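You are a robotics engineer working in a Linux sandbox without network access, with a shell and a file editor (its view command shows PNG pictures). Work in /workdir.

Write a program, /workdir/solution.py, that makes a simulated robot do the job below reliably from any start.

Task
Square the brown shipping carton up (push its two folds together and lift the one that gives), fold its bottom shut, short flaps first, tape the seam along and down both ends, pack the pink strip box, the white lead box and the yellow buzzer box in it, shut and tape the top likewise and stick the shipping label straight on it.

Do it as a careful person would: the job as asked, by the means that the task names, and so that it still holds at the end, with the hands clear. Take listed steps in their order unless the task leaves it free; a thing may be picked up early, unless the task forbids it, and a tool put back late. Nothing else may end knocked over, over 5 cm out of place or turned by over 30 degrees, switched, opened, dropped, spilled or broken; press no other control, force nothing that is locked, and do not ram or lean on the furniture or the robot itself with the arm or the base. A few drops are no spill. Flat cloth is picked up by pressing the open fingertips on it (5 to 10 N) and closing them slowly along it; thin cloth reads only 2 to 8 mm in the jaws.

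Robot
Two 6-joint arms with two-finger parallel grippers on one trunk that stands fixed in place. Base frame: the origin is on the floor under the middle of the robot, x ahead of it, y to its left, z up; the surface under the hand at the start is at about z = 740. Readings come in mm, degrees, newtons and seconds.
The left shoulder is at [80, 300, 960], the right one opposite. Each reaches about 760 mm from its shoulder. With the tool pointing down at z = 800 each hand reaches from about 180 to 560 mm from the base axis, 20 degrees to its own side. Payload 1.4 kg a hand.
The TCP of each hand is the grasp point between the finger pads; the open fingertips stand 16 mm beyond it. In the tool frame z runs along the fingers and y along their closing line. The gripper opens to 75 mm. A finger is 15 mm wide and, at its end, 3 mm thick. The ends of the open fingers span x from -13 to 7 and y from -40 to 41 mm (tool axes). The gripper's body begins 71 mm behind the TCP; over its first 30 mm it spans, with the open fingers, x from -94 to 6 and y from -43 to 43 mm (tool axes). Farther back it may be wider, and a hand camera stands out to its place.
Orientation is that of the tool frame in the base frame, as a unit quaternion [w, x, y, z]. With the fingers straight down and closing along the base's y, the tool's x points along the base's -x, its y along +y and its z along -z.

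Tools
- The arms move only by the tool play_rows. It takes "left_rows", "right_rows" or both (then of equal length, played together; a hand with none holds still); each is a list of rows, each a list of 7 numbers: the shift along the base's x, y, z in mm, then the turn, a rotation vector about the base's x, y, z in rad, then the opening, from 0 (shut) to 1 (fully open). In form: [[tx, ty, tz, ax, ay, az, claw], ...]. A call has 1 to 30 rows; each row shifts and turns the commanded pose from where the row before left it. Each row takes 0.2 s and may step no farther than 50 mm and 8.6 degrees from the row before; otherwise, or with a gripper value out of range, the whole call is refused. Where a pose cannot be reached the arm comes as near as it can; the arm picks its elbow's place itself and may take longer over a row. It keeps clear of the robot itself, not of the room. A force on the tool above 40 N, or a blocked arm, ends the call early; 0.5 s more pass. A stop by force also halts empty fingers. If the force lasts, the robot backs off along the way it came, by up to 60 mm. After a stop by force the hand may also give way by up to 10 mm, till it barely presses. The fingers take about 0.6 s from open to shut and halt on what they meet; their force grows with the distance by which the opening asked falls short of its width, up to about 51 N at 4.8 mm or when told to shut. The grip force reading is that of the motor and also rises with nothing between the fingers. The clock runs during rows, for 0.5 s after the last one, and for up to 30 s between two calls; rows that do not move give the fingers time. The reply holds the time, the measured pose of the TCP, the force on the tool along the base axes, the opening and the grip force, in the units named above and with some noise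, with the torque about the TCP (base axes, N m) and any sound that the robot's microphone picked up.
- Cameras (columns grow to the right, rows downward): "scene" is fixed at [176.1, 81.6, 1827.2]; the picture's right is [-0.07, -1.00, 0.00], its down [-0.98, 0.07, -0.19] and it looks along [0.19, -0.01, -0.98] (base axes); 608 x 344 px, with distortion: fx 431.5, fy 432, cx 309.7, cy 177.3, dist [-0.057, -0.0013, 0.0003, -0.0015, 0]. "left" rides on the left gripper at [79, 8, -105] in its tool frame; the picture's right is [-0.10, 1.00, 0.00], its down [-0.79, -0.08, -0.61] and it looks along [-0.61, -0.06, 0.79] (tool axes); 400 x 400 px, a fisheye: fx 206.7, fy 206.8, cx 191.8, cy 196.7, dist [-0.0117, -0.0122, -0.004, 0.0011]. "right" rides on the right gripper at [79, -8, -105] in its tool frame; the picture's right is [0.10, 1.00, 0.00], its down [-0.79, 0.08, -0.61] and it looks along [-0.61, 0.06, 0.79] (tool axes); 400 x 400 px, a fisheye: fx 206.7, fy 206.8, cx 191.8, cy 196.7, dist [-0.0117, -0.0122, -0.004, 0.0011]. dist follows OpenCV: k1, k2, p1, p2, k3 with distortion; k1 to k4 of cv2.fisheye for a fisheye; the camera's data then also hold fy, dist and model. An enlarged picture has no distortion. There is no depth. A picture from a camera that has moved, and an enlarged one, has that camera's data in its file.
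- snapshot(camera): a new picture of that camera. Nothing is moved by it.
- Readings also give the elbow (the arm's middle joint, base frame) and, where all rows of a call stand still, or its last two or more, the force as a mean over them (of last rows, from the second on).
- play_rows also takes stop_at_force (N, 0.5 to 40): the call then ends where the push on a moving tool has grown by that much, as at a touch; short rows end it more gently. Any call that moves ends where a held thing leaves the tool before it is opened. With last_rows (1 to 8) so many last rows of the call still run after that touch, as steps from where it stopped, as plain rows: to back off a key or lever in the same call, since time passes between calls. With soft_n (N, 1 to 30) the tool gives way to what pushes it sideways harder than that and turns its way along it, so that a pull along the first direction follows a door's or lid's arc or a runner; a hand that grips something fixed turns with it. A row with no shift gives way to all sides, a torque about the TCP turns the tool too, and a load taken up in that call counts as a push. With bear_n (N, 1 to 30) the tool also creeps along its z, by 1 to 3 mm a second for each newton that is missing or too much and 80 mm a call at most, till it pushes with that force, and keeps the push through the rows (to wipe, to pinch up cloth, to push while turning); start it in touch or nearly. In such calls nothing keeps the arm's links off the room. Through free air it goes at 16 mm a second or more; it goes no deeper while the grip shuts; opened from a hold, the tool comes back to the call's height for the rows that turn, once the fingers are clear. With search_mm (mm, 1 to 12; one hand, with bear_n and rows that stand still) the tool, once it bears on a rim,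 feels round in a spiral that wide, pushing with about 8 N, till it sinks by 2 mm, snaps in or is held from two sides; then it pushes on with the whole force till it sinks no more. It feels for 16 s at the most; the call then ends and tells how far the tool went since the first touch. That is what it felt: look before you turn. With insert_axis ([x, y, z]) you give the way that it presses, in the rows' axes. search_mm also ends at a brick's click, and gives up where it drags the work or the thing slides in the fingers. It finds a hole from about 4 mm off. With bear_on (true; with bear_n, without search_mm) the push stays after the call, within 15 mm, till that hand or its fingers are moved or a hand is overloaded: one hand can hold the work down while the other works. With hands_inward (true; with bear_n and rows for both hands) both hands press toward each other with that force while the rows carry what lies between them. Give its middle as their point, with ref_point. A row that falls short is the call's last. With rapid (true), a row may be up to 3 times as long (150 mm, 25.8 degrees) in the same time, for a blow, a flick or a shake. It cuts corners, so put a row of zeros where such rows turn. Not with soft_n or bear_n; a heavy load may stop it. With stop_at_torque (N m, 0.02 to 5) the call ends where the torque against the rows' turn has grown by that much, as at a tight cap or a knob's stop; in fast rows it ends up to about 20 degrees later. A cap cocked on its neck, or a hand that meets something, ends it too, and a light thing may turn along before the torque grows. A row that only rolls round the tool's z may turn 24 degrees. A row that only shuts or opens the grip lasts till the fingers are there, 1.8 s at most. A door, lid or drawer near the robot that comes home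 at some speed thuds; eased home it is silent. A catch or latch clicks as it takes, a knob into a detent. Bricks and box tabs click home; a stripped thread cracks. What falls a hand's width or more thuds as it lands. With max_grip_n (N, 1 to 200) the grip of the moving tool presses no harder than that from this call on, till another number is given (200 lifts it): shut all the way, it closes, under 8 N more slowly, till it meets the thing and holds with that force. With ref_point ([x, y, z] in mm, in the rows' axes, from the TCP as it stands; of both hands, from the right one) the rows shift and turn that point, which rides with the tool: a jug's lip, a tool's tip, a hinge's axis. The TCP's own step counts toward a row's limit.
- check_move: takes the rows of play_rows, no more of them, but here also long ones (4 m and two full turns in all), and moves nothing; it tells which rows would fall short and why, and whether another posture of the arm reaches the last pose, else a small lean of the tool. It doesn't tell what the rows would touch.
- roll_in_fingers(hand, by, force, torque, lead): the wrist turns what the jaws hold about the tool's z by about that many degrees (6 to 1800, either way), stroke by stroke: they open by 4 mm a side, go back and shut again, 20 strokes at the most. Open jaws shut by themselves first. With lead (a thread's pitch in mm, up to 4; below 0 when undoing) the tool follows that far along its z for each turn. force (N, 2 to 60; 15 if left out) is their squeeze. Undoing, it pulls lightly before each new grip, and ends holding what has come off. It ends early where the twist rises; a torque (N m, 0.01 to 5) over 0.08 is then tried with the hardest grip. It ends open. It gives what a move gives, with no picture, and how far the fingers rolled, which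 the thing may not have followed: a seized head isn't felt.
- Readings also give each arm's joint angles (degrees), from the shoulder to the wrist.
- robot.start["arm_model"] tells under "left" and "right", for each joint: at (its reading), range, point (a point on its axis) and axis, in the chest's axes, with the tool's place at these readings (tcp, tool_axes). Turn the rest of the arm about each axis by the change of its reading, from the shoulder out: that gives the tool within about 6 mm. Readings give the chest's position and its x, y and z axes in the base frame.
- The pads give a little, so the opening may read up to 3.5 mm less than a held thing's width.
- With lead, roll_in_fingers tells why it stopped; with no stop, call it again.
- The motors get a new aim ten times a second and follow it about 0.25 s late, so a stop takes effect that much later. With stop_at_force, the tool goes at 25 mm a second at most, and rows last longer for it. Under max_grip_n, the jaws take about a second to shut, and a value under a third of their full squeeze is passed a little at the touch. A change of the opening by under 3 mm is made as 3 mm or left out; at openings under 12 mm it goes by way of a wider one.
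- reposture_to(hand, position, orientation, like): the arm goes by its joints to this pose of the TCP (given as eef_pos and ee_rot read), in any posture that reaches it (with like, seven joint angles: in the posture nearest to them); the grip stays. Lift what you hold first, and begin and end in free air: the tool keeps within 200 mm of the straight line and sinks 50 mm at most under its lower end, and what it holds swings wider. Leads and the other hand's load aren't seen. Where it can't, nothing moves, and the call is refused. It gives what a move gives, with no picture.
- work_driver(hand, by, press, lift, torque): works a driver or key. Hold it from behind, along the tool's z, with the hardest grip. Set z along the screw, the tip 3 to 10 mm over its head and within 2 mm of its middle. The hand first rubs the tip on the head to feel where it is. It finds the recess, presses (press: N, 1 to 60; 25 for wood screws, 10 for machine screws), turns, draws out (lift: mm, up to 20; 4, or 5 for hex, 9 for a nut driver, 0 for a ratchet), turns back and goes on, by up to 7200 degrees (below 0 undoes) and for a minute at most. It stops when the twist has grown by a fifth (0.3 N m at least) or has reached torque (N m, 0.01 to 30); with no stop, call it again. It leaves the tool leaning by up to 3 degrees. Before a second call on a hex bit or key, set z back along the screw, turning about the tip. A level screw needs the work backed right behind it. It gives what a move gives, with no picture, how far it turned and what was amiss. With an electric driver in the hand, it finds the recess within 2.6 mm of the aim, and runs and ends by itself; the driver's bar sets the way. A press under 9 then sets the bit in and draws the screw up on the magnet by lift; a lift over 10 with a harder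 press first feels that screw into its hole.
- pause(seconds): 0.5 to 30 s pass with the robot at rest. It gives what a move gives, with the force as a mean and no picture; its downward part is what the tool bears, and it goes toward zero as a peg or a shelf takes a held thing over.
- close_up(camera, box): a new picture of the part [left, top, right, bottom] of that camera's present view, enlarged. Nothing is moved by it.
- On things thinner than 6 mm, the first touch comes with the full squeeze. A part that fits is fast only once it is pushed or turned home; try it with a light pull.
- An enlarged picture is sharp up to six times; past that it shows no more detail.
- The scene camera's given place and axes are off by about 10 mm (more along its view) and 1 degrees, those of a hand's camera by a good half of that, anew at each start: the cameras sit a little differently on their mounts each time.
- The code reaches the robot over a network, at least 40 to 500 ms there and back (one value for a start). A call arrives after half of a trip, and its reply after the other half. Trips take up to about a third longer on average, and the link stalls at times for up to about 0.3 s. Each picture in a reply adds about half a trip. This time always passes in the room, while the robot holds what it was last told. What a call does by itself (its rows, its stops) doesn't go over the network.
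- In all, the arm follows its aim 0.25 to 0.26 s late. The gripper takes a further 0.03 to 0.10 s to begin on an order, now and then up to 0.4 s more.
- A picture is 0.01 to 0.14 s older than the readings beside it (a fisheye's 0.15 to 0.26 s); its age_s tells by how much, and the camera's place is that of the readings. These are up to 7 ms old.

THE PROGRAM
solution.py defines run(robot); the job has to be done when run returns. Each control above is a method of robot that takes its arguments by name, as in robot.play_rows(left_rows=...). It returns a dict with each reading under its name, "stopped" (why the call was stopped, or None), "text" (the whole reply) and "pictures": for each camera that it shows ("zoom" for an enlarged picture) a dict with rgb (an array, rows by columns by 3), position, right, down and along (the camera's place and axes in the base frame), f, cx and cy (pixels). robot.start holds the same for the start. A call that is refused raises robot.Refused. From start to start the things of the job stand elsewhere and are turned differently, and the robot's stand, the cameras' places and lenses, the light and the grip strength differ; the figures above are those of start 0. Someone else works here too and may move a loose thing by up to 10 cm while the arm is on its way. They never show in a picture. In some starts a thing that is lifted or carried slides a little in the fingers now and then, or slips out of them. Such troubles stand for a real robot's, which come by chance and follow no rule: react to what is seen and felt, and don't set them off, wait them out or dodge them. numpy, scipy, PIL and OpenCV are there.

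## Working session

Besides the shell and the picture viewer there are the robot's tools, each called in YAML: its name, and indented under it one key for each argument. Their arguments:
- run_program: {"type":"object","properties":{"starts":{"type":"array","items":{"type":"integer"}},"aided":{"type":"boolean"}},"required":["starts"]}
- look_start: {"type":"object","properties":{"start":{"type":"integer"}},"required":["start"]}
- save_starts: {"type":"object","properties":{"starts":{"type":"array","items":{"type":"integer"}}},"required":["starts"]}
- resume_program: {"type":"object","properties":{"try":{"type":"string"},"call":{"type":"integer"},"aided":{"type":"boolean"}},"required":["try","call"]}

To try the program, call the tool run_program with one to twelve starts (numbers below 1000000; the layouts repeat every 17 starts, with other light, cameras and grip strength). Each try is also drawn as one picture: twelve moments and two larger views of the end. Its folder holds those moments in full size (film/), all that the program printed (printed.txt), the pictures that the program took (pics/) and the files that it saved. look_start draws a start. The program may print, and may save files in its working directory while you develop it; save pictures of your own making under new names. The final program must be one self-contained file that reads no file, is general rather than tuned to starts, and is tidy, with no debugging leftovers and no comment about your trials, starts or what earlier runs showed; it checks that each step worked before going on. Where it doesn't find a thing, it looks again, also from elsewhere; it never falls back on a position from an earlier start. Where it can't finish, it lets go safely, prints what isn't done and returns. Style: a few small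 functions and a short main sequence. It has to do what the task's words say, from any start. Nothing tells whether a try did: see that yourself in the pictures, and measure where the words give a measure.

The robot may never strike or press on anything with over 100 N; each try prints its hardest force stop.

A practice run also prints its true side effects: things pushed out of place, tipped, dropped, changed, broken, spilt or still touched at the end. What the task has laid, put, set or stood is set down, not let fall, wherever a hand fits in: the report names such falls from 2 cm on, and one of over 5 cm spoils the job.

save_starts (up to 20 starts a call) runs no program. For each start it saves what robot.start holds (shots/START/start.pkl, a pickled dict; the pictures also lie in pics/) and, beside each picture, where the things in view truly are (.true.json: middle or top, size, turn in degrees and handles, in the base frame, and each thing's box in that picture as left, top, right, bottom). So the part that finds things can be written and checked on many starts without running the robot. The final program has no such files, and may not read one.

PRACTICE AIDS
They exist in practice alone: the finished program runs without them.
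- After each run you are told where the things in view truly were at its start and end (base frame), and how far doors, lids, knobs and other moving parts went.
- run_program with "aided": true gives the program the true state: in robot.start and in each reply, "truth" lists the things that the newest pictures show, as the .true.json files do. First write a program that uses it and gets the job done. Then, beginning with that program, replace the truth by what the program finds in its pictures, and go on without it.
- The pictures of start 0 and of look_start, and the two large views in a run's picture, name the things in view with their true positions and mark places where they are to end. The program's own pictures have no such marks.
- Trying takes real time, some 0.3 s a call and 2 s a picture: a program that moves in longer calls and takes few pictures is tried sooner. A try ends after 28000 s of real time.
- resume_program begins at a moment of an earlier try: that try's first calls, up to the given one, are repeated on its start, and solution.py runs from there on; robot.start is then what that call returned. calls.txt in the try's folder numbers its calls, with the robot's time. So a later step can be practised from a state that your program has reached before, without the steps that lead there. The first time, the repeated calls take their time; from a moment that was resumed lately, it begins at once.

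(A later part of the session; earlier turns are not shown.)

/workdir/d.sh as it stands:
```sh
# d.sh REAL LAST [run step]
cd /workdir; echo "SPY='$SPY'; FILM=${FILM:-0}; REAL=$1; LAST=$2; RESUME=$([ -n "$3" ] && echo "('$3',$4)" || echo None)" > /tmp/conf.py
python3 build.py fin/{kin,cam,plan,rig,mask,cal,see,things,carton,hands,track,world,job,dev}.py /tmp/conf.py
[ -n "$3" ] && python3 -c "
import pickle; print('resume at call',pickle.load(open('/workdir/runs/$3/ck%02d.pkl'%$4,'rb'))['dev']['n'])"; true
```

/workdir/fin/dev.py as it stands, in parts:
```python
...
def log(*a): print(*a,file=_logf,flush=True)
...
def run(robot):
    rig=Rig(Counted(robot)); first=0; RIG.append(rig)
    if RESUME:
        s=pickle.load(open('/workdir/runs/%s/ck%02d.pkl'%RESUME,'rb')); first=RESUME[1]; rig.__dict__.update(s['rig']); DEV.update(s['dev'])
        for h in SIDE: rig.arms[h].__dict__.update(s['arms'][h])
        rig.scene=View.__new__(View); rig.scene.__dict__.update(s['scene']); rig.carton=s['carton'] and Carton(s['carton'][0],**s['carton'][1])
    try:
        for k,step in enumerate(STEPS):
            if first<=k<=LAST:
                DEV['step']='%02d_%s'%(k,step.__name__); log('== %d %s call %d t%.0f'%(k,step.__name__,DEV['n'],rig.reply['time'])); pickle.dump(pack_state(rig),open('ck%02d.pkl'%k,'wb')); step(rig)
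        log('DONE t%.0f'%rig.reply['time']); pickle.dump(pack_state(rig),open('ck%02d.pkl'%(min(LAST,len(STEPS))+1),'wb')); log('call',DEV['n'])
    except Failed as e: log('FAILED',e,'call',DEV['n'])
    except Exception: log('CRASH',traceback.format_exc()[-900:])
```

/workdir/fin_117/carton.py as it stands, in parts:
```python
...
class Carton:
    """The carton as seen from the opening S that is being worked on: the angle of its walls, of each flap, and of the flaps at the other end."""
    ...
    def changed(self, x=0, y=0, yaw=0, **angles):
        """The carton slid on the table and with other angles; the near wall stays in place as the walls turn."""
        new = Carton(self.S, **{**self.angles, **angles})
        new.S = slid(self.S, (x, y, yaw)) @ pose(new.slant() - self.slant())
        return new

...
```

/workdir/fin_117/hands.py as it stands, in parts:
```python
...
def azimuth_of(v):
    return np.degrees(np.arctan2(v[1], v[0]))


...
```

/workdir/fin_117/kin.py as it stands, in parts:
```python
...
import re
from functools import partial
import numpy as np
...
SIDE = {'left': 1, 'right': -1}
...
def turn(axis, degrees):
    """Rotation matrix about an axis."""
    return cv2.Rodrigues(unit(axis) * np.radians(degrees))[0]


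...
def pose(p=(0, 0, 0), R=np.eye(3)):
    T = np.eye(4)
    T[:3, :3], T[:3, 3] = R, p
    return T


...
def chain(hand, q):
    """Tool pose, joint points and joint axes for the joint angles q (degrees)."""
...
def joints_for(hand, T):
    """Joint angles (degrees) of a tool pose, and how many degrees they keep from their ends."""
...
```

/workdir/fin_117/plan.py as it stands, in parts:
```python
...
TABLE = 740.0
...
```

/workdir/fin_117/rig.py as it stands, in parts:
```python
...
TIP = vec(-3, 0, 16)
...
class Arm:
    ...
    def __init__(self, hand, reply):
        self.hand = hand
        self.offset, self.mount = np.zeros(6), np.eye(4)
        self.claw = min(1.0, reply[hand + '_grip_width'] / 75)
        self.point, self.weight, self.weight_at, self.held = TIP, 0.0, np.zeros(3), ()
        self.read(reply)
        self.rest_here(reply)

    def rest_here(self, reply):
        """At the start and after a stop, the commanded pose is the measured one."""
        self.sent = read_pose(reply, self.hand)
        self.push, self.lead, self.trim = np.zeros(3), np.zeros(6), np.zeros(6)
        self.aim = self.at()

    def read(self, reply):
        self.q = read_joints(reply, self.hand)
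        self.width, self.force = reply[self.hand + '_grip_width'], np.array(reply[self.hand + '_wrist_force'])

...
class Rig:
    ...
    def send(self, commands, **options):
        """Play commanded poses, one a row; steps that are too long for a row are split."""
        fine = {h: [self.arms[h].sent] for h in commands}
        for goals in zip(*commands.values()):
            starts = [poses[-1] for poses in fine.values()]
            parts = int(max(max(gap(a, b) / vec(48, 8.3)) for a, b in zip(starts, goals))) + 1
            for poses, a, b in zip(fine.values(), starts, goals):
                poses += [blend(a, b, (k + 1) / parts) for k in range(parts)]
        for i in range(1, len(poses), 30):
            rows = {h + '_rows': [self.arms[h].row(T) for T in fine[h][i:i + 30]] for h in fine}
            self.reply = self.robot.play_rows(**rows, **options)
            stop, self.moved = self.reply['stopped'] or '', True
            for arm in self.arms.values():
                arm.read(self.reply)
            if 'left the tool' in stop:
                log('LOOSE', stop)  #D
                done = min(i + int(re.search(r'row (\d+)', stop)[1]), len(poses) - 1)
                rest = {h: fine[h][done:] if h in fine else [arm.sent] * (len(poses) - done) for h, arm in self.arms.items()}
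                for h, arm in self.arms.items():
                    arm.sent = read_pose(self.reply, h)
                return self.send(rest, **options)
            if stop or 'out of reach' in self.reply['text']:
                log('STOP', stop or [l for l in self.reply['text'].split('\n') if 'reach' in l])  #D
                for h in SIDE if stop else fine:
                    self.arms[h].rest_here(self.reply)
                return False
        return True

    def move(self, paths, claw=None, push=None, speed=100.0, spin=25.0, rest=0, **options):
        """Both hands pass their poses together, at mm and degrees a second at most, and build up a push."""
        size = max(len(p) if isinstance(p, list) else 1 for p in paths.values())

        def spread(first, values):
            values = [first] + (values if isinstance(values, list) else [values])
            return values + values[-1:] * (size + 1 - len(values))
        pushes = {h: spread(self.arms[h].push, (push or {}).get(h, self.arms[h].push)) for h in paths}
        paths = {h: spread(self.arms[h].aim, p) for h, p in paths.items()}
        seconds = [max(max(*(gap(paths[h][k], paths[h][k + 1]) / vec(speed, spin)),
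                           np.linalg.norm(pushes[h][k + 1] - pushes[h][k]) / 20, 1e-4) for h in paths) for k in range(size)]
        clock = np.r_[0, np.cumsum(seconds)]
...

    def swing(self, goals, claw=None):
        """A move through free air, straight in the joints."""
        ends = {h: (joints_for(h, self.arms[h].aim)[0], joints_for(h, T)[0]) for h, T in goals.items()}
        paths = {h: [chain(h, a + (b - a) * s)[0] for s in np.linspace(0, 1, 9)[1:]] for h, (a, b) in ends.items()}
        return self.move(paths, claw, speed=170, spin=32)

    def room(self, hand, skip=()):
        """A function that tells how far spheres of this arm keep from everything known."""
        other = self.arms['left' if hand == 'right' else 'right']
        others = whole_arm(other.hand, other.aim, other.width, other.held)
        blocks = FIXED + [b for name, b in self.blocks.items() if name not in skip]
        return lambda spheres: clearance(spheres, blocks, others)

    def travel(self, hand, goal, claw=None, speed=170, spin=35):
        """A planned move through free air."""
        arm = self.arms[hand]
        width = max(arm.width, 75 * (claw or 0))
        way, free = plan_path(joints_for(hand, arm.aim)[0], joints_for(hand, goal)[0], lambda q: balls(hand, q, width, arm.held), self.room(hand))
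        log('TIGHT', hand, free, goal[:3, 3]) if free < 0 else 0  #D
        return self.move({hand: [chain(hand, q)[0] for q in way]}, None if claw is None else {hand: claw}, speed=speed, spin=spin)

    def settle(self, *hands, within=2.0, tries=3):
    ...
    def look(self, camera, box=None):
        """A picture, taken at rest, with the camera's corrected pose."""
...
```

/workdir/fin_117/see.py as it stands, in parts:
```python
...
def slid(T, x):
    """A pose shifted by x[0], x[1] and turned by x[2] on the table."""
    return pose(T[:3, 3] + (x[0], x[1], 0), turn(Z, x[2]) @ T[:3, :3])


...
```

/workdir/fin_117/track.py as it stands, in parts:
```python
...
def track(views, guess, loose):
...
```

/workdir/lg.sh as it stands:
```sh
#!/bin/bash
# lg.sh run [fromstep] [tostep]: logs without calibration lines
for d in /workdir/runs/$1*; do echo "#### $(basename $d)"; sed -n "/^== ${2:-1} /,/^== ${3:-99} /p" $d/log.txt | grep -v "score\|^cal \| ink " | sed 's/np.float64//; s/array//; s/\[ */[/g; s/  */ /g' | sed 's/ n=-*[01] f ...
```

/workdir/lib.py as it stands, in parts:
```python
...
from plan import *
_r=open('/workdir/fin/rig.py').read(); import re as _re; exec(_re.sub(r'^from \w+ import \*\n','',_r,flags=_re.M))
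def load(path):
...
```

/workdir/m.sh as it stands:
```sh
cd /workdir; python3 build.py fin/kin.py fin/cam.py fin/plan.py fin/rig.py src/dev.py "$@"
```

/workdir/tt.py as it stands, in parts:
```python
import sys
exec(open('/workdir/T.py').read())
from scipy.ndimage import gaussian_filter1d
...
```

```bash
cd /workdir; W=190 ./lg.sh 118_start9 | cut -c1-170 | head -40; sed 's/  */ /g' runs/118_start9/trace.txt | sed -n 18,44p | cut -c1-220
```

```text
#### 118_start9
== 1 clear_site call 88 t111
parking white (180, 20, 40, -12) 10 (240, 400, 300) 10
 #1 t117 white [166. 296.] 73 err [-1.6 -5. ] 0.0 ['s', 'l']
STOP ["left hand out of reach, approached as far as the arm can: row 2 (row 2: the arm would meet the robot's body; short by 16.0 mm and 1.0 degrees)"]
 #2 t120 white [168. 298.] 74 err [-0.5 -3.4] 0.2 ['s', 'l']
STOP ["left hand out of reach, approached as far as the arm can: row 1 (row 1: the arm would meet the robot's body; short by 16.0 mm and 1.0 degrees)"]
STOP ["left hand out of reach, approached as far as the arm can: row 1 (row 1: the arm would meet the robot's body; short by 19.0 mm and 1.0 degrees)"]
 grip t127 l at [206.3 341.8 835. ] err [-1.1 -0.1 -0.7] 0.3deg F [1.7 1.8 -1.3] w 0.0
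 #3 t131 white [168. 297.] 74 err [-0.5 -4.3] 0.2 ['s', 'l']
parking white (0, 0, -10, -12) -5 (240, 445, 160) 10
parking pink (180, 0, 0, 0) 10 (280, 415, 340) 10
 #4 t140 pink [301. 186.] -7 err [0.5 -1.9] -0.4 ['s', 'l']
 grip t148 l at [289. 191. 772.3] err [-9.3 4.8 -2.7] 0.9deg F [3.1 -0.8 -2.6] w 74.7
 #5 t152 pink [302. 186.] -7 err [0.9 -1.6] -0.1 ['s', 'l']
parking white (0, 0, -10, -12) -5 (240, 445, 160) 10
parking pink (180, 0, 0, 0) 10 (280, 415, 340) 10
 #6 t158 pink [301. 185.] -7 err [0.6 -2.3] -0.3 ['s', 'l']
 grip t168 l at [305. 184.2 779.1] err [6.5 -1.6 4.1] 1.8deg F [0.3 1.3 0.1] w 50.8
 #7 t184 pink [270. 424.] 160 err [0.7 -3. ] 0.2 ['s', 'l']
parking white (0, 0, -10, -12) -5 (360, 490, 160) 10
FAILED no free place for the boxes call 154
114 t142.7 1 settle<pick_box<clear_site | l q [-25.7 20.4 124.9 32.8 1.1 -15.4] trail [-0.7 2.5 -3.2 3.1 0.6 -1.8] F [-3.3 1.5 0.7] w 74.7 g 0 
115 t143.5 1 settle<pick_box<clear_site | l q [-25.7 21. 123.3 33.8 1.1 -15.5] trail [-0.7 2.3 -2.9 3.2 0.6 -2.3] F [-2.2 2.6 1. ] w 74.7 g 0 
116 t144.4 1 settle<pick_box<clear_site | l q [-25.6 19.9 123.2 34.1 1.1 -15.8] trail [-0.8 0.2 -2.8 2.9 0.6 -2. ] F [-0.2 -0.2 -1.5] w 74.7 g 0 
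117 t145.7 3 move<pick_box<clear_site | l q [-25.6 23.9 127.4 26.8 1.1 -15.8] trail [-0.5 2.2 -1.6 1.4 0.6 -0.8] F [ 0.7 -0.6 1.3] w 74.7 g 0 
118 t146.6 1 settle<pick_box<clear_site | l q [-25.7 25.2 126. 27. 1.1 -15.8] trail [-0.6 2.1 -2.8 3.2 0.6 -1. ] F [-2.3 1.7 1.2] w 74.7 g 0 
119 t147.5 1 settle<pick_box<clear_site | l q [-25.6 25.3 124.7 27.9 1.1 -15.8] trail [-0.7 2. -2.5 3.1 0.6 -1.2] F [-3.8 1.2 1.1] w 74.7 g 0 
120 t148.3 1 settle<pick_box<clear_site | l q [-25.7 24.6 126.8 28.4 1.1 -15.8] trail [-0.7 -0.2 -1.3 2.6 0.6 -1.4] F [ 3.1 -0.8 -2.6] w 74.7 g 0 
121 t149.2 1 grip<pick_box<clear_site | l q [-25.7 24.3 126.9 28.4 1.1 -15.8] trail [-0.7 0.1 -1.4 2.6 0.6 -1.4] F [ 4.1 -2.2 -2.6] w 74.7 g 0 
122 t150.5 3 move<lift<pick_box | l q [-25.5 14.9 121.8 39.4 1.1 -15.6] trail [-0.6 0.4 -2.5 3.6 0.6 -1. ] F [-0.2 0.2 -1.6] w 74.7 g 0 
124 t151.9 0 glance<searches<locate 
126 t153.4 1 move<travel<reach_thing | l q [-25.1 14.9 121.7 40.4 1.1 -15.7] trail [-0.3 0.6 -2.5 2.7 0.6 -1.1] F [-0.1 -1.3 -2.8] w 74.7 g 0 
127 t154.3 1 settle<reach_thing<pick_box | l q [-25.3 15. 120.2 41.6 1.1 -15.7] trail [-0.6 2. -2.6 2.9 0.6 -1.6] F [-2.9 1.9 0. ] w 74.7 g 0 
128 t155.2 1 settle<reach_thing<pick_box | l q [-25.5 15.9 120.2 41.9 1.1 -15.9] trail [-0.8 2.5 -2.6 2.6 0.6 -1.9] F [-2.6 1.3 0.3] w 74.7 g 0 
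129 t156.1 1 settle<reach_thing<pick_box | l q [-25.5 16.3 120.2 41.9 1.1 -16. ] trail [-0.8 2.5 -2.6 2.6 0.6 -2. ] F [-2.1 2.6 0.6] w 74.7 g 0 
131 t157.5 0 glance<searches<locate 
133 t159.2 3 move<pick_box<clear_site | l q [-25.5 19.4 125.7 33.2 1.1 -15.8] trail [-0.6 2.4 -1.7 1. 0.6 -0.7] F [ 0. -1.1 1. ] w 74.7 g 0 
134 t160.0 1 settle<pick_box<clear_site | l q [-25.6 20.7 124.7 32.6 1.1 -15.8] trail [-0.8 2.6 -3.3 3.3 0.6 -1.1] F [-3.2 2.9 1.3] w 74.7 g 0 
135 t160.9 1 settle<pick_box<clear_site | l q [-25.8 20.9 123.6 33.6 1.1 -15.8] trail [-0.9 2.4 -3.2 3.4 0.6 -1.4] F [-3.6 2.3 0.2] w 74.7 g 0 
136 t161.8 1 settle<pick_box<clear_site | l q [-25.8 20.9 123.6 33.8 1.1 -15.8] trail [-0.9 2.4 -3.2 3.2 0.6 -1.7] F [-3.3 1.7 -0.4] w 74.7 g 0 
137 t163.1 3 move<pick_box<clear_site | l q [-25.6 23.9 127.4 27. 1.2 -15.8] trail [-0.5 2.2 -1.7 1.2 0.5 -0.9] F [-0.5 0.4 2. ] w 74.7 g 0 
138 t163.9 1 settle<pick_box<clear_site | l q [-25.8 25. 126.4 26.6 1.2 -15.8] trail [-0.5 2.4 -3.3 3.5 0.5 -1.2] F [-3. 1.8 0.9] w 74.7 g 0 
139 t164.8 1 settle<pick_box<clear_site | l q [-25.8 25.3 124.8 27.9 1.2 -15.9] trail [-0.5 2.1 -2.7 3.1 0.5 -1.5] F [-3.6 2.1 1.4] w 74.7 g 0 
140 t165.7 1 settle<pick_box<clear_site | l q [-25.7 24.3 124.7 28.1 1.2 -15.9] trail [-0.6 0.1 -2.6 2.9 0.5 -1.7] F [ 1.1 -0.3 -2.1] w 74.7 g 0 
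141 t168.0 1 grip<pick_box<clear_site | l q [-25.8 24.1 124.6 28.3 1.3 -15.9] trail [-0.5 0.3 -2.5 2.7 0.4 -1.7] F [0.3 1.3 0.1] w 50.8 g 23 
142 t169.3 3 move<lift<pick_box | l q [-25.5 16. 122.4 38. 1.2 -15.6] trail [-0.6 0. -2.6 3.6 0.4 -1.1] F [-0.5 0.1 -3.4] w 50.8 g 23 
143 t172.7 13 move<travel<clear_site | l q [ 19.9 11.5 129. 37.8 -0.6 42.9] trail [-1.1 1.2 -0.1 0.5 1.1 -1.1] F [ 0.6 -0.4 1.8] w 50.8 g 22 
144 t174.0 3 move<clear_site<run | l q [ 20. 18.2 132.3 28.8 -0.7 43.6] trail [-1.2 0.9 -0. -0.3 1.2 -1.8] F [ 0.7 -0.8 1.6] w 50.8 g 24 
```

```bash
cd /workdir; sed 's/  */ /g' runs/118_start9/trace.txt | sed -n 1,18p | cut -c1-220; grep -c "out of reach" runs/*/log.txt | grep -v ":0"
```

```text
89 t115.1 14 move<travel<reach_thing | l q [ 35.3 36.5 113.6 69. -12.8 -34.1] trail [ 0.5 1. 0.4 0.8 -0.9 -1.1] F [ 0.3 -0.5 0.1] w 75.0 g 0 
90 t116.0 1 settle<reach_thing<pick_box | l q [ 35.7 36.7 112.9 69.2 -13.1 -35. ] trail [ 0.3 0.8 -0.4 0.6 -0.6 -0.7] F [-2.6 -1.8 0.8] w 75.0 g 0 
92 t117.4 0 glance<searches<locate 
94 t118.9 3 move<travel<reach_thing | l q [ 36.6 32.2 122.7 65.8 -12.1 -34.1] trail [ 1.9 -7.2 11.3 -6.3 1.9 2.3] F [ 2.4 0.4 -2. ] w 75.0 g 0 
96 t120.3 0 glance<searches<locate 
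98 t121.5 5 move<pick_box<clear_site | l q [ 36.7 32.1 122.7 65.3 -12.1 -34. ] trail [ 2. 2.2 11.3 -13. 2. 2.2] F [ 2.6 0.7 -1.2] w 75.0 g 0 
99 t122.4 6 move<pick_box<clear_site | l q [ 36.7 32.1 122.7 65.3 -12.1 -34. ] trail [ 2. 8.3 10.8 -18.7 2. 2.2] F [ 3.3 0.5 -1.1] w 75.0 g 0 
100 t126.7 1 grip<pick_box<clear_site | l q [ 36.7 32.1 122.9 65.1 -11.9 -33.8] trail [-0. -0. -0.1 0.2 -0.2 -0.2] F [ 1.7 1.8 -1.3] w 0.0 g 4 
101 t128.0 1 grip<pick_box<clear_site | l q [ 36.7 32.1 122.9 65.1 -11.9 -33.8] trail [-0. -0. -0.1 0.2 -0.2 -0.2] F [ 3.1 2.2 -1.3] w 74.7 g 0 
102 t129.3 3 move<lift<pick_box | l q [ 36.5 21.7 119.2 76.4 -12. -33.9] trail [ 0.2 -0.2 -0.5 2.3 -0.1 -0.1] F [ 0.3 -1.1 -1.6] w 74.7 g 0 
104 t130.7 0 glance<searches<locate 
106 t136.1 20 move<travel<reach_thing | l q [-25.2 15. 122.6 40.8 0.6 -14.1] trail [-0.7 2.3 -1.6 0.9 -0.4 -2.1] F [0.4 0.5 2.1] w 74.7 g 0 
107 t136.9 1 settle<reach_thing<pick_box | l q [-25.6 16.3 121.5 40.4 1. -15.2] trail [-0.8 2.3 -2.9 2.8 0.7 -2.2] F [-1.8 3. -1.2] w 74.7 g 0 
108 t137.8 1 settle<reach_thing<pick_box | l q [-25.6 16.3 120.6 41.2 1.1 -15.3] trail [-0.8 2.3 -3.2 3.3 0.6 -2.1] F [-3.7 2.1 -0.4] w 74.7 g 0 
109 t138.7 1 settle<reach_thing<pick_box | l q [-25.6 16.3 120.5 41.5 1.1 -15.4] trail [-0.8 2.3 -3.1 3. 0.6 -2. ] F [-3.2 1.8 0.6] w 74.7 g 0 
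111 t140.1 0 glance<searches<locate 
113 t141.8 3 move<pick_box<clear_site | l q [-25.5 19.7 125.5 33.1 1.1 -15.4] trail [-0.6 2.1 -1.5 1.1 0.6 -1.2] F [ 0.1 -0.2 1.5] w 74.7 g 0 
114 t142.7 1 settle<pick_box<clear_site | l q [-25.7 20.4 124.9 32.8 1.1 -15.4] trail [-0.7 2.5 -3.2 3.1 0.6 -1.8] F [-3.3 1.5 0.7] w 74.7 g 0 
runs/020_start0/log.txt:8
runs/027_start0/log.txt:1
runs/028_start0/log.txt:6
runs/038_start0/log.txt:2
runs/042_start0/log.txt:1
runs/049_start0/log.txt:5
runs/075_start0/log.txt:3
runs/090_start0/log.txt:1
runs/100_start0/log.txt:3
runs/103_start0/log.txt:24
runs/104_start0/log.txt:1
runs/104_start1/log.txt:3
runs/114_start9/log.txt:7
runs/117_start13/log.txt:1
runs/117_start9/log.txt:3
runs/118_start9/log.txt:3
```

```bash
cd /workdir; grep -B3 -A3 "out of reach" runs/117_start13/log.txt | cut -c1-200; python3 - <<'E'
p='fin/rig.py'; s=open(p).read()
s=s.replace("""self.point, self.weight, self.weight_at, self.held = TIP, 0.0, np.zeros(3), ()
""","""self.point, self.weight, self.weight_at, self.held, self.adrift = TIP, 0.0, np.zeros(3), (), False
""")
s=s.replace("""                for h in SIDE if stop else fine:
                    self.arms[h].rest_here(self.reply)
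                return False
        return True
""","""                for h in SIDE if stop else fine:
                    self.arms[h].rest_here(self.reply)
                    self.arms[h].adrift = not stop
                return False
        return True

    def anchor(self, hand):
        \"\"\"After a row that fell short the commanded pose is not known; this sets it anew, in free air.\"\"\"
        arm = self.arms[hand]
        x, y, z, w = Rotation.from_matrix(arm.sent[:3, :3]).as_quat()
        with suppress(self.robot.Refused):
            self.reply = self.robot.reposture_to(hand=hand, position=arm.sent[:3, 3].tolist(), orientation=[w, x, y, z], like=list(self.reply[hand + '_joint angles']))
            arm.read(self.reply)
            arm.adrift = False
        log('ANCHOR', hand, arm.adrift, joints_for(hand, arm.sent)[0] - arm.q, self.reply['text'][:200])  #D
""")
s=s.replace("""        return self.move({hand: [chain(hand, q)[0] for q in way]}, None if claw is None else {hand: claw}, speed=speed, spin=spin)
""","""        if self.move({hand: [chain(hand, q)[0] for q in way]}, None if claw is None else {hand: claw}, speed=speed, spin=spin) and arm.adrift:
            self.anchor(hand)
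""")
i=s.index("    def swing("); j=s.index("    def room(")
s=s[:i]+s[j:]
open(p,'w').write(s)
p='fin/kin.py'; s=open(p).read()
s=s.replace("from functools import partial","from contextlib import suppress\nfrom functools import partial")
open(p,'w').write(s)
p='fin/dev.py'; s=open(p).read()
s=s.replace("for h in SIDE: rig.arms[h].__dict__.update(s['arms'][h])","for h in SIDE: rig.arms[h].__dict__.update(s['arms'][h])")
open(p,'w').write(s)
E
grep -n "swing" fin/*.py; FILM=0 bash d.sh 1 4 117_start13 2
```

```text
site (0, -20, 7) worth 10
    flat score 1.52
   #7 t260 flat [ 263. -154.] -78 err [-1.8  1.6] 1.1 ['s', 'l', 'r']
STOP ["right hand out of reach, approached as far as the arm can: row 2 (row 2: the arm would meet the robot's body; short by 7.0 mm and 1.0 degrees)"]
   drawn t277 l at [393.9  52.7 762.9] err [-1.8  3.9 -3.8] 1.6deg F [-4.8  3.9 15.8] w 0.0
   drawn t277 r at [ 398.2 -144.   767.3] err [2.7 1.7 0.6] 0.8deg F [-0.2 -0.8  8. ] w 0.0
    flat score 1.49
fin/kin.py:115:    swing = np.arcsin(np.clip(R[:, 2] @ across, -1, 1))
fin/kin.py:124:    q = np.degrees([slew, shoulder, elbow, pitch - shoulder - elbow, swing, roll])
resume at call 162
```

```bash
cd /workdir; grep -h "out of reach" runs/*/log.txt | sed 's/[0-9.]\+/N/g' | sort | uniq -c | sort -rn | cut -c1-330 | head -12; grep -h "^STOP\|LOOSE" runs/*/log.txt | grep -v "out of reach" | sed 's/[0-9.]\+/N/g' | sort | uniq -c | sort -rn | cut -c1-330 | head
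```

```text
     41 STOP ["left hand out of reach, approached as far as the arm can: row N (row N: the arm would meet the robot's body; short by N mm and N degrees)"]
     14 STOP None ["left hand out of reach, approached as far as the arm can: row N (row N: the arm would meet the robot's body; short by N mm and N degrees)", 'stops so far: N, the hardest at N N']
      4 STOP ['left hand out of reach, approached as far as the arm can: row N (row N: joint N at its end (N is at the shoulder); short by N mm and N degrees)']
      3 STOP ['left hand out of reach, approached as far as the arm can: row N (row N: the arm would meet the other arm; short by N mm and N degrees)']
      2 STOP ['left hand out of reach, approached as far as the arm can: row N (row N: the arm would meet the other arm; short by N mm and N degrees)', 'right hand out of reach, approached as far as the arm can: row N (row N: the arm would meet the other arm; short by N mm and N degrees)']
      2 STOP ["right hand out of reach, approached as far as the arm can: row N (row N: the arm would meet the robot's body; short by N mm and N degrees)"]
      2 STOP None ["right hand out of reach, approached as far as the arm can: row N (row N: the arm would meet the robot's body; short by N mm and N degrees)", 'stops so far: N, the hardest at N N']
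      1 STOP stopped in row N (left hand): the force on the tool passed its limit at N N (the readings are from after the stop); the commanded pose is now the measured one ["left hand out of reach, approached as far as the arm can: row N (row N: the arm would meet the robot's body; short by N mm and N degrees)", 'stops so far: N
      1 STOP ['right hand out of reach, approached as far as the arm can: row N (row N: the arm would meet the other arm; short by N mm and N degrees)']
      1 STOP ['right hand out of reach, approached as far as the arm can: row N (row N: joint N, N at its end (N is at the shoulder); short by N mm and N degrees)']
      1 STOP ['left hand out of reach, approached as far as the arm can: row N (row N: the arm would meet the other arm; short by N mm and N degrees)', 'right hand out of reach, approached as far as the arm can: row N (row N: joint N, N at its end (N is at the shoulder); short by N mm and N degrees)']
      9 LOOSE stopped in row N (right hand): the held thing left the tool; the commanded pose is now the measured one
      5 STOP stopped in row N (left hand): the force on the tool passed its limit at N N (the readings are from after the stop); the commanded pose is now the measured one
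      3 STOP stopped in row N (right hand): the held thing left the tool; the commanded pose is now the measured one
      3 STOP stopped in row N (left hand): the arm was blocked; the commanded pose is now the measured one
      2 STOP stopped in row N (right hand): the force on the tool passed its limit at N N (the readings are from after the stop); the commanded pose is now the measured one
      2 STOP stopped in row N (right hand): the arm was blocked; the commanded pose is now the measured one ['stops so far: N', 'stopped in row N (right hand): the arm was blocked; the commanded pose is now the measured one']
      2 STOP stopped in row N (left hand): the force on the tool passed its limit at N N (the readings are from after the stop) (hand on the robot's body); the commanded pose is now the measured one
      1 STOP time: N
      1 STOP stopped in row N (right hand): the held thing left the tool; the commanded pose is now the measured one ['stops so far: N, the hardest at N N', 'stopped in row N (right hand): the held thing left the tool; the commanded pose is now the measured one']
      1 STOP stopped in row N (right hand): the force on the tool passed its limit at N N (the readings are from after the stop); the commanded pose is now the measured one ['stops so far: N, the hardest at N N', 'stopped in row N (right hand): the force on the tool passed its limit at N N (the readings are from after the stop);
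```

```bash
cd /workdir; cat T.py; cat L.py; ls runs/*/looks/*flat.pkl | wc -l; ls runs/*/looks/*flat.pkl | cut -d/ -f2 | uniq -c | tr '\n' ' '
```

```text
import os
os.environ.setdefault('MODS','kin cam plan rig mask cal see things carton hands track'); os.environ['OMP_NUM_THREADS']='1'
exec(open('/workdir/L.py').read())
cv2.setNumThreads(1)
np.set_printoptions(precision=1,suppress=True,linewidth=200)
def case(f):
    s=pickle.load(open(f,'rb')); V=[]
    for d in s['views']:
        v=View.__new__(View); v.__dict__.update(d); v.arms={}
        for h,a in d['arms'].items(): v.arms[h]=Arm.__new__(Arm); v.arms[h].__dict__.update(a)
        V.append(v)
    s['views']=V; s['guess']=Carton(s['guess'][0],**s['guess'][1]); s['legs']=s['true'] and s['true'][2]; s['true']=s['true'] and Carton(s['true'][0],**s['true'][1]); s['name']=f.split('/')[-3].replace('_start','s')+'#'+str(int(f.split('/')[-1][:3])); return s
def files(*pats): return [f for p in pats for f in sorted(glob.glob('/workdir/runs/%s*/looks/%s*_carton.pkl'%(p.split('#')[0].replace('s','_start'),'%03d'%int(p.split('#')[1]) if '#' in p else '')))]
def drawc(im,v,c,col,k):
    for q in c.corners():
        p=v.project(np.vstack([a+(b-a)*s for a,b in zip(q,np.roll(q,-1,0)) for s in np.linspace(0,1,8)]))
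        for a,b in zip(p,p[1:]):
            if np.isfinite(a+b).all() and np.abs(a).max()<3000 and np.abs(b).max()<3000: cv2.line(im,tuple(int(x) for x in ((a+.5)*k-.5)*16),tuple(int(x) for x in ((b+.5)*k-.5)*16),col,1,cv2.LINE_AA,4)
def sheet(rows,W=1400,name='m'):
    lines=[[]]
    for r in rows:
        if sum(x.shape[1] for x in lines[-1])+r.shape[1]>W and lines[-1]: lines.append([])
        lines[-1].append(r)
    lines=[np.hstack(l) for l in lines]; W=max(l.shape[1] for l in lines)
    cv2.imwrite('/workdir/pics/%s.png'%name,np.vstack([np.pad(l,((0,0),(0,W-l.shape[1]),(0,0))) for l in lines])[...,::-1])
def panel(s,cs=(),H=300,mask=False,cams='slr'):
    ims=[]
    for v in s['views']:
        if v.camera[0] not in cams: continue
        k=H/v.rgb.shape[0]; im=v.rgb
        if mask: colours(v); im=(im*(0.5+0.5*v.free[...,None])).astype(np.uint8)
        im=cv2.resize(im,None,fx=k,fy=k,interpolation=cv2.INTER_AREA if k<1 else cv2.INTER_CUBIC)
        for c,col in zip(cs,((0,255,255),(255,0,255),(255,255,0))): drawc(im,v,c,col,k)
        ims.append(im)
    im=np.ascontiguousarray(np.hstack(ims)); cv2.putText(im,s['name'],(4,18),0,0.5,(255,255,0),1); return im
import sys,pickle,glob,json,os,time,re,types
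def log(*a): print(*a)
for _f in os.environ.get('MODS','kin cam plan rig mask cal see things carton hands').split():
    if os.path.exists('/workdir/fin/%s.py'%_f): exec(compile(re.sub(r'^from [a-z]+ import \*$','',open('/workdir/fin/%s.py'%_f).read(),flags=re.M),'/workdir/fin/%s.py'%_f,'exec'))
np.set_printoptions(precision=2,suppress=True,linewidth=200)
_l=open('/workdir/lib.py').read(); exec(_l[_l.index('def lastrun'):_l.index('HP=')]); exec(_l[_l.index('def load'):])
def layout(n):
    T={}
    for f in glob.glob('/workdir/shots/%d/pics/*.true.json'%(n%17)):
        for t in json.load(open(f))['things']: T[t['name']]=t
    return T
def things(V): return {t['name']:t for v in V for t in v.truth or []}
def fake_rig(V):
    r=Rig.__new__(Rig); r.arms={h:copy.copy(a) for h,a in V[0].arms.items()}; r.scene_shift=np.eye(4); r.blocks={}
    r.robot=types.SimpleNamespace(start={'pictures':{'scene':{'position':next(v for v in V if v.camera=='scene').given[:3,3]}}}); return r
def calviews(d):
    V=load(d+'/cal.pkl'); Ts,P,errs,sh=pickle.load(open(d+'/fit.pkl','rb')); rig=fake_rig(V); rig.scene_shift=sh
    for v in V:
        for h,a in v.arms.items(): a.offset,a.mount=errs[h]
        rig.correct(v)
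    G=pose(R=turn(Z,(errs['left'][0][0]+errs['right'][0][0])/2))
    return V,P,G
CAL=sorted(glob.glob('/workdir/runs/09[89]_*')+['/workdir/runs/097_start%d'%n for n in (1,5,8)],key=lambda d:int(d.split('start')[1]))
def look(run,n):
    s=pickle.load(open(glob.glob('/workdir/runs/%s*/looks/%03d_*'%(run,n))[0],'rb')); V=[]
    for d in s['views']:
        v=View.__new__(View); v.__dict__.update(d); v.arms={}
        for h,a in d['arms'].items(): v.arms[h]=Arm.__new__(Arm); v.arms[h].__dict__.update(a)
        V.append(v)
    s['views']=V; return s
44
      2 100_start0       2 100_start1       2 100_start4       2 100_start7       8 103_start0       2 103_start4       2 103_start7       2 104_start0       2 104_start1       4 114_start0       4 114_start3       2 114_start8       4 114_start9       2 117_start0       2 117_start13       2 117_start5 
```

```bash
cd /workdir; cat > tf.py <<'E'
exec(open('/workdir/T.py').read())
def lying_carton(middle, walls=2):
    flat = Carton(pose((*middle[:2, 3], TABLE + 6.6), middle[:3, :3]) @ pose((-2, -50.5, 0), turn(X, 90)), walls=2)
    return flat.changed(walls=walls)
rng=np.random.default_rng(0)
for f in sorted(glob.glob('runs/*/looks/*flat.pkl')):
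    s=look(f.split('/')[1],int(f.split('/')[-1][:3])); 
    if s['found'] is None: print(f,'none'); continue
    F=lying_carton(s['found']); out=[]
    for d in (0,40,100):
        a=rng.uniform(0,6.28); g=lying_carton(slid(s['near'],(d*np.cos(a),d*np.sin(a),rng.uniform(-1,1)*d/6)))
        t=time.time(); c=track(s['views'],g,('walls',)); out.append('%s %.1f w%.0f fit %.2f'%((c.S-F.S)[:2,3],azimuth_of(c.S[:3,0])-azimuth_of(F.S[:3,0]),c.angles['walls'],c.fit[0]/c.fit[1]))
    print(f.split('/')[1],f.split('/')[-1][:3],' | '.join(out),flush=True)
E
timeout 550 python3 tf.py
```

```text
100_start0 003 [-0.9 -1.1] -0.0 w2 fit 0.37 | [-0.9 -1. ] -0.0 w2 fit 0.33 | [-0.8 -1.1] 0.1 w2 fit 0.29
100_start0 004 [-0.9 -0.5] -0.0 w2 fit 0.31 | [-0.9 -0.5] -0.1 w2 fit 0.28 | [-0.9 -0.3] -0.1 w2 fit 0.26
100_start1 005 [-1.6 -1.6] 0.4 w1 fit 0.37 | [-1.6 -1.7] 0.4 w1 fit 0.35 | [-1.6 -1.7] 0.4 w1 fit 0.31
100_start1 006 [ 7.  -2.1] 1.1 w1 fit 0.31 | [ 7.1 -2.1] 1.0 w1 fit 0.29 | [ 6.9 -2.2] 1.1 w1 fit 0.26
100_start4 007 [ 4.9 -1.1] -0.5 w1 fit 0.23 | [ 5.1 -1.2] -0.4 w1 fit 0.20 | [ 5. -1.] -0.5 w1 fit 0.17
100_start4 008 [ 6.2 -1.3] 0.2 w1 fit 0.16 | [ 6.2 -1.1] 0.2 w1 fit 0.14 | [ 6.2 -1.1] 0.1 w1 fit 0.13
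100_start7 007 [ 1.5 -0.3] -0.8 w1 fit 0.29 | [ 1.6 -0.3] -0.9 w1 fit 0.27 | [ 1.6 -0.3] -0.9 w1 fit 0.24
100_start7 008 [-0.6 -2. ] 0.1 w2 fit 0.33 | [-0.5 -2. ] 0.2 w2 fit 0.30 | [-0.5 -2. ] 0.2 w2 fit 0.30
103_start0 003 [-1.6 -1.4] 0.4 w1 fit 0.36 | [-1.7 -1.4] 0.3 w1 fit 0.33 | [-1.6 -1.4] 0.4 w1 fit 0.28
103_start0 004 [-0.8 -1.8] 0.6 w1 fit 0.32 | [-0.8 -1.7] 0.5 w1 fit 0.30 | [-0.8 -1.7] 0.4 w1 fit 0.28
103_start0 005 [-0.8 -2.8] 0.2 w1 fit 0.32 | [-0.6 -2.8] 0.4 w0 fit 0.29 | [-0.5 -2.9] 0.4 w0 fit 0.26
103_start0 006 [-0.6 -1.3] 0.4 w0 fit 0.33 | [-0.8 -1.1] 0.4 w1 fit 0.30 | [-0.6 -1.2] 0.4 w0 fit 0.25
103_start0 007 [-0.8 -1.4] 0.5 w0 fit 0.31 | [-0.9 -1.3] 0.5 w0 fit 0.29 | [-0.8 -1.4] 0.6 w0 fit 0.23
103_start0 008 [-0.9 -1.9] 0.8 w0 fit 0.35 | [-0.9 -1.9] 0.7 w0 fit 0.33 | [-1. -2.] 0.7 w1 fit 0.29
103_start0 009 [-0.7 -1.5] 0.4 w0 fit 0.34 | [-0.6 -1.5] 0.5 w0 fit 0.30 | [-0.6 -1.5] 0.5 w0 fit 0.27
103_start0 010 [-0.8 -1.2] 0.3 w0 fit 0.33 | [-0.8 -1.3] 0.4 w0 fit 0.30 | [-0.8 -1.2] 0.3 w0 fit 0.26
103_start4 007 [ 4.4 -1. ] -0.5 w0 fit 0.22 | [ 4.5 -1. ] -0.4 w0 fit 0.18 | [ 4.5 -0.9] -0.5 w1 fit 0.16
103_start4 008 [ 3.6 -0. ] -1.0 w1 fit 0.20 | [ 3.6 -0.1] -1.0 w1 fit 0.18 | [ 3.6 -0. ] -1.0 w1 fit 0.14
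103_start7 007 [ 2.3 -0.1] -0.9 w1 fit 0.30 | [ 2.1 -0.2] -1.0 w1 fit 0.26 | [ 2.2 -0.1] -1.0 w1 fit 0.24
103_start7 008 [-0.7 -2.4] 0.5 w2 fit 0.35 | [-0.7 -2.3] 0.4 w2 fit 0.33 | [-0.8 -2.3] 0.4 w2 fit 0.29
104_start0 004 [-1.1 -1. ] 0.5 w1 fit 0.34 | [-1.  -1.1] 0.6 w1 fit 0.32 | [-1.2 -1. ] 0.5 w1 fit 0.29
104_start0 005 [-0.7 -1. ] 0.5 w0 fit 0.29 | [-0.7 -1.2] 0.4 w0 fit 0.26 | [-0.7 -1.2] 0.5 w0 fit 0.23
104_start1 005 [-2.2 -1.8] 0.4 w-0 fit 0.37 | [-2.3 -1.7] 0.3 w0 fit 0.35 | [-2.3 -1.8] 0.3 w-0 fit 0.32
104_start1 006 [ 6.1 -2.6] 1.3 w1 fit 0.32 | [ 6.1 -2.7] 1.3 w1 fit 0.29 | [ 6.2 -2.6] 1.2 w1 fit 0.25
114_start0 003 [-1.2 -1.5] 0.3 w1 fit 0.36 | [-1.3 -1.5] 0.3 w1 fit 0.33 | [-1.2 -1.4] 0.3 w1 fit 0.28
114_start0 004 [-1.5 -1.5] 0.0 w2 fit 0.33 | [-1.2 -1.5] 0.1 w2 fit 0.32 | [-1.6 -1.5] 0.0 w2 fit 0.29
114_start0 005 [-0.7 -0.9] 0.2 w1 fit 0.30 | [-0.8 -0.8] 0.2 w1 fit 0.26 | [-0.7 -0.9] 0.2 w1 fit 0.24
114_start0 006 [-0.5 -2.2] 0.5 w1 fit 0.31 | [-0.4 -2.2] 0.5 w1 fit 0.29 | [-0.6 -2. ] 0.4 w1 fit 0.26
114_start3 007 [ 0.1 -2. ] -0.2 w-0 fit 0.34 | [ 0.1 -2. ] -0.2 w-0 fit 0.30 | [ 0. -2.] -0.2 w-0 fit 0.26
114_start3 008 [22.6 -2.2] 4.0 w0 fit 0.26 | [22.6 -2.3] 4.1 w0 fit 0.24 | [22.7 -2.3] 4.1 w0 fit 0.21
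114_start3 009 [29.9 -4.2] 6.5 w-0 fit 0.22 | [30. -4.] 6.6 w-0 fit 0.22 | [30.  -4.2] 6.5 w-0 fit 0.16
114_start3 010 [ 3.3 -1.8] -1.5 w-1 fit 0.21 | [ 3.1 -1.8] -1.5 w-1 fit 0.18 | [ 3.4 -1.9] -1.4 w-1 fit 0.18
114_start8 008 [ 0.1 -1.7] -0.1 w1 fit 0.35 | [ 0.2 -1.8] -0.1 w2 fit 0.33 | [ 0.1 -1.8] -0.1 w2 fit 0.30
114_start8 009 [ 3.  -1.3] -0.5 w1 fit 0.34 | [ 2.9 -1.2] -0.5 w1 fit 0.32 | [ 2.9 -1.2] -0.5 w1 fit 0.28
114_start9 006 [-1.  -0.4] 0.3 w1 fit 0.17 | [-1.  -0.7] 0.2 w1 fit 0.15 | [-1.  -0.9] 0.3 w1 fit 0.14
114_start9 007 [-0.9  2.4] 0.6 w1 fit 0.20 | [-0.9  2.5] 0.6 w1 fit 0.18 | [-1.   2.5] 0.5 w1 fit 0.16
114_start9 008 [-1.1  2.1] 0.8 w1 fit 0.20 | [-1.2  2.1] 0.8 w1 fit 0.17 | [-1.1  2.2] 0.8 w1 fit 0.14
114_start9 009 [-1.4  2.2] 0.4 w1 fit 0.17 | [-1.3  2.3] 0.4 w1 fit 0.14 | [-1.5  2.6] 0.4 w1 fit 0.13
117_start0 003 [-1.1 -3.2] 0.5 w0 fit 0.33 | [-1.1 -3.2] 0.5 w0 fit 0.30 | [-1.1 -3.2] 0.5 w1 fit 0.27
117_start0 004 [-0.8 -1.7] 0.5 w-0 fit 0.29 | [-0.8 -1.8] 0.5 w-0 fit 0.27 | [-0.8 -1.8] 0.5 w-1 fit 0.24
117_start13 007 [ 1.  -0.9] -1.0 w1 fit 0.18 | [ 1.1 -1. ] -0.9 w1 fit 0.16 | [ 1.2 -0.9] -0.9 w1 fit 0.13
117_start13 008 [-0.5 -2.3] 0.2 w1 fit 0.33 | [-0.5 -2.3] 0.2 w1 fit 0.31 | [-0.5 -2.3] 0.2 w1 fit 0.25
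117_start5 007 [-1.1 -1.8] 0.5 w2 fit 0.30 | [-1.1 -1.8] 0.5 w2 fit 0.28 | [-1.1 -1.8] 0.5 w2 fit 0.23
117_start5 008 [ 0.2 -1.6] 0.4 w1 fit 0.27 | [ 0.1 -1.7] 0.3 w1 fit 0.25 | [ 0.1 -1.7] 0.3 w1 fit 0.20
```

```bash
cd /workdir; grep " flat \[" runs/114_start3/log.txt runs/100_start4/log.txt runs/100_start1/log.txt | cut -c1-140
```

```text
runs/114_start3/log.txt:edge 325 wall 600 flat [493. -76.] -69 err [0.7 3.8] 0.5|gun [ 530. -479.] 8 err [0.7 0.8] 0.1|label [ 694. -295.] -
runs/114_start3/log.txt:   #7 t211 flat [494. -79.] -69 err [1.6 1.3] 0.6 ['s', 'l', 'r']
runs/114_start3/log.txt:   #8 t225 flat [393. -39.] -81 err [-19.8  -1.9] -3.8 ['s', 'l', 'r']
runs/114_start3/log.txt:   #9 t228 flat [386. -40.] -83 err [-27.   -2.9] -6.4 ['s', 'l', 'r']
runs/114_start3/log.txt:   #10 t239 flat [428. -24.] -72 err [-1.7  0.9] 1.1 ['s', 'l', 'r']
runs/100_start4/log.txt:edge 245 wall 555 flat [ 349. -119.] -93 err [-1.5  0.1] 1.4|gun [ 539. -473.] 5 err [0.3 1. ] 0.3|label [ 500. -334
runs/100_start4/log.txt:   #7 t297 flat [ 346. -119.] -94 err [-4.2 -0.1] 0.2 ['s', 'l', 'r']
runs/100_start4/log.txt:   #8 t314 flat [337. -79.] -91 err [-4.6  0.3] -0.4 ['s', 'l', 'r']
runs/100_start1/log.txt:edge 290 wall 610 flat [422. -52.] -85 err [ 0.5 -0.1] 0.2|gun [ 534. -468.] -1 err [-0.4  1.4] -0.2|label [ 535. -2
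runs/100_start1/log.txt:   #5 t184 flat [422. -51.] -87 err [1.2 0.6] -1.1 ['s', 'l', 'r']
runs/100_start1/log.txt:   #6 t194 flat [392. -37.] -90 err [-6.4  0.5] -1.6 ['s', 'l', 'r']
```

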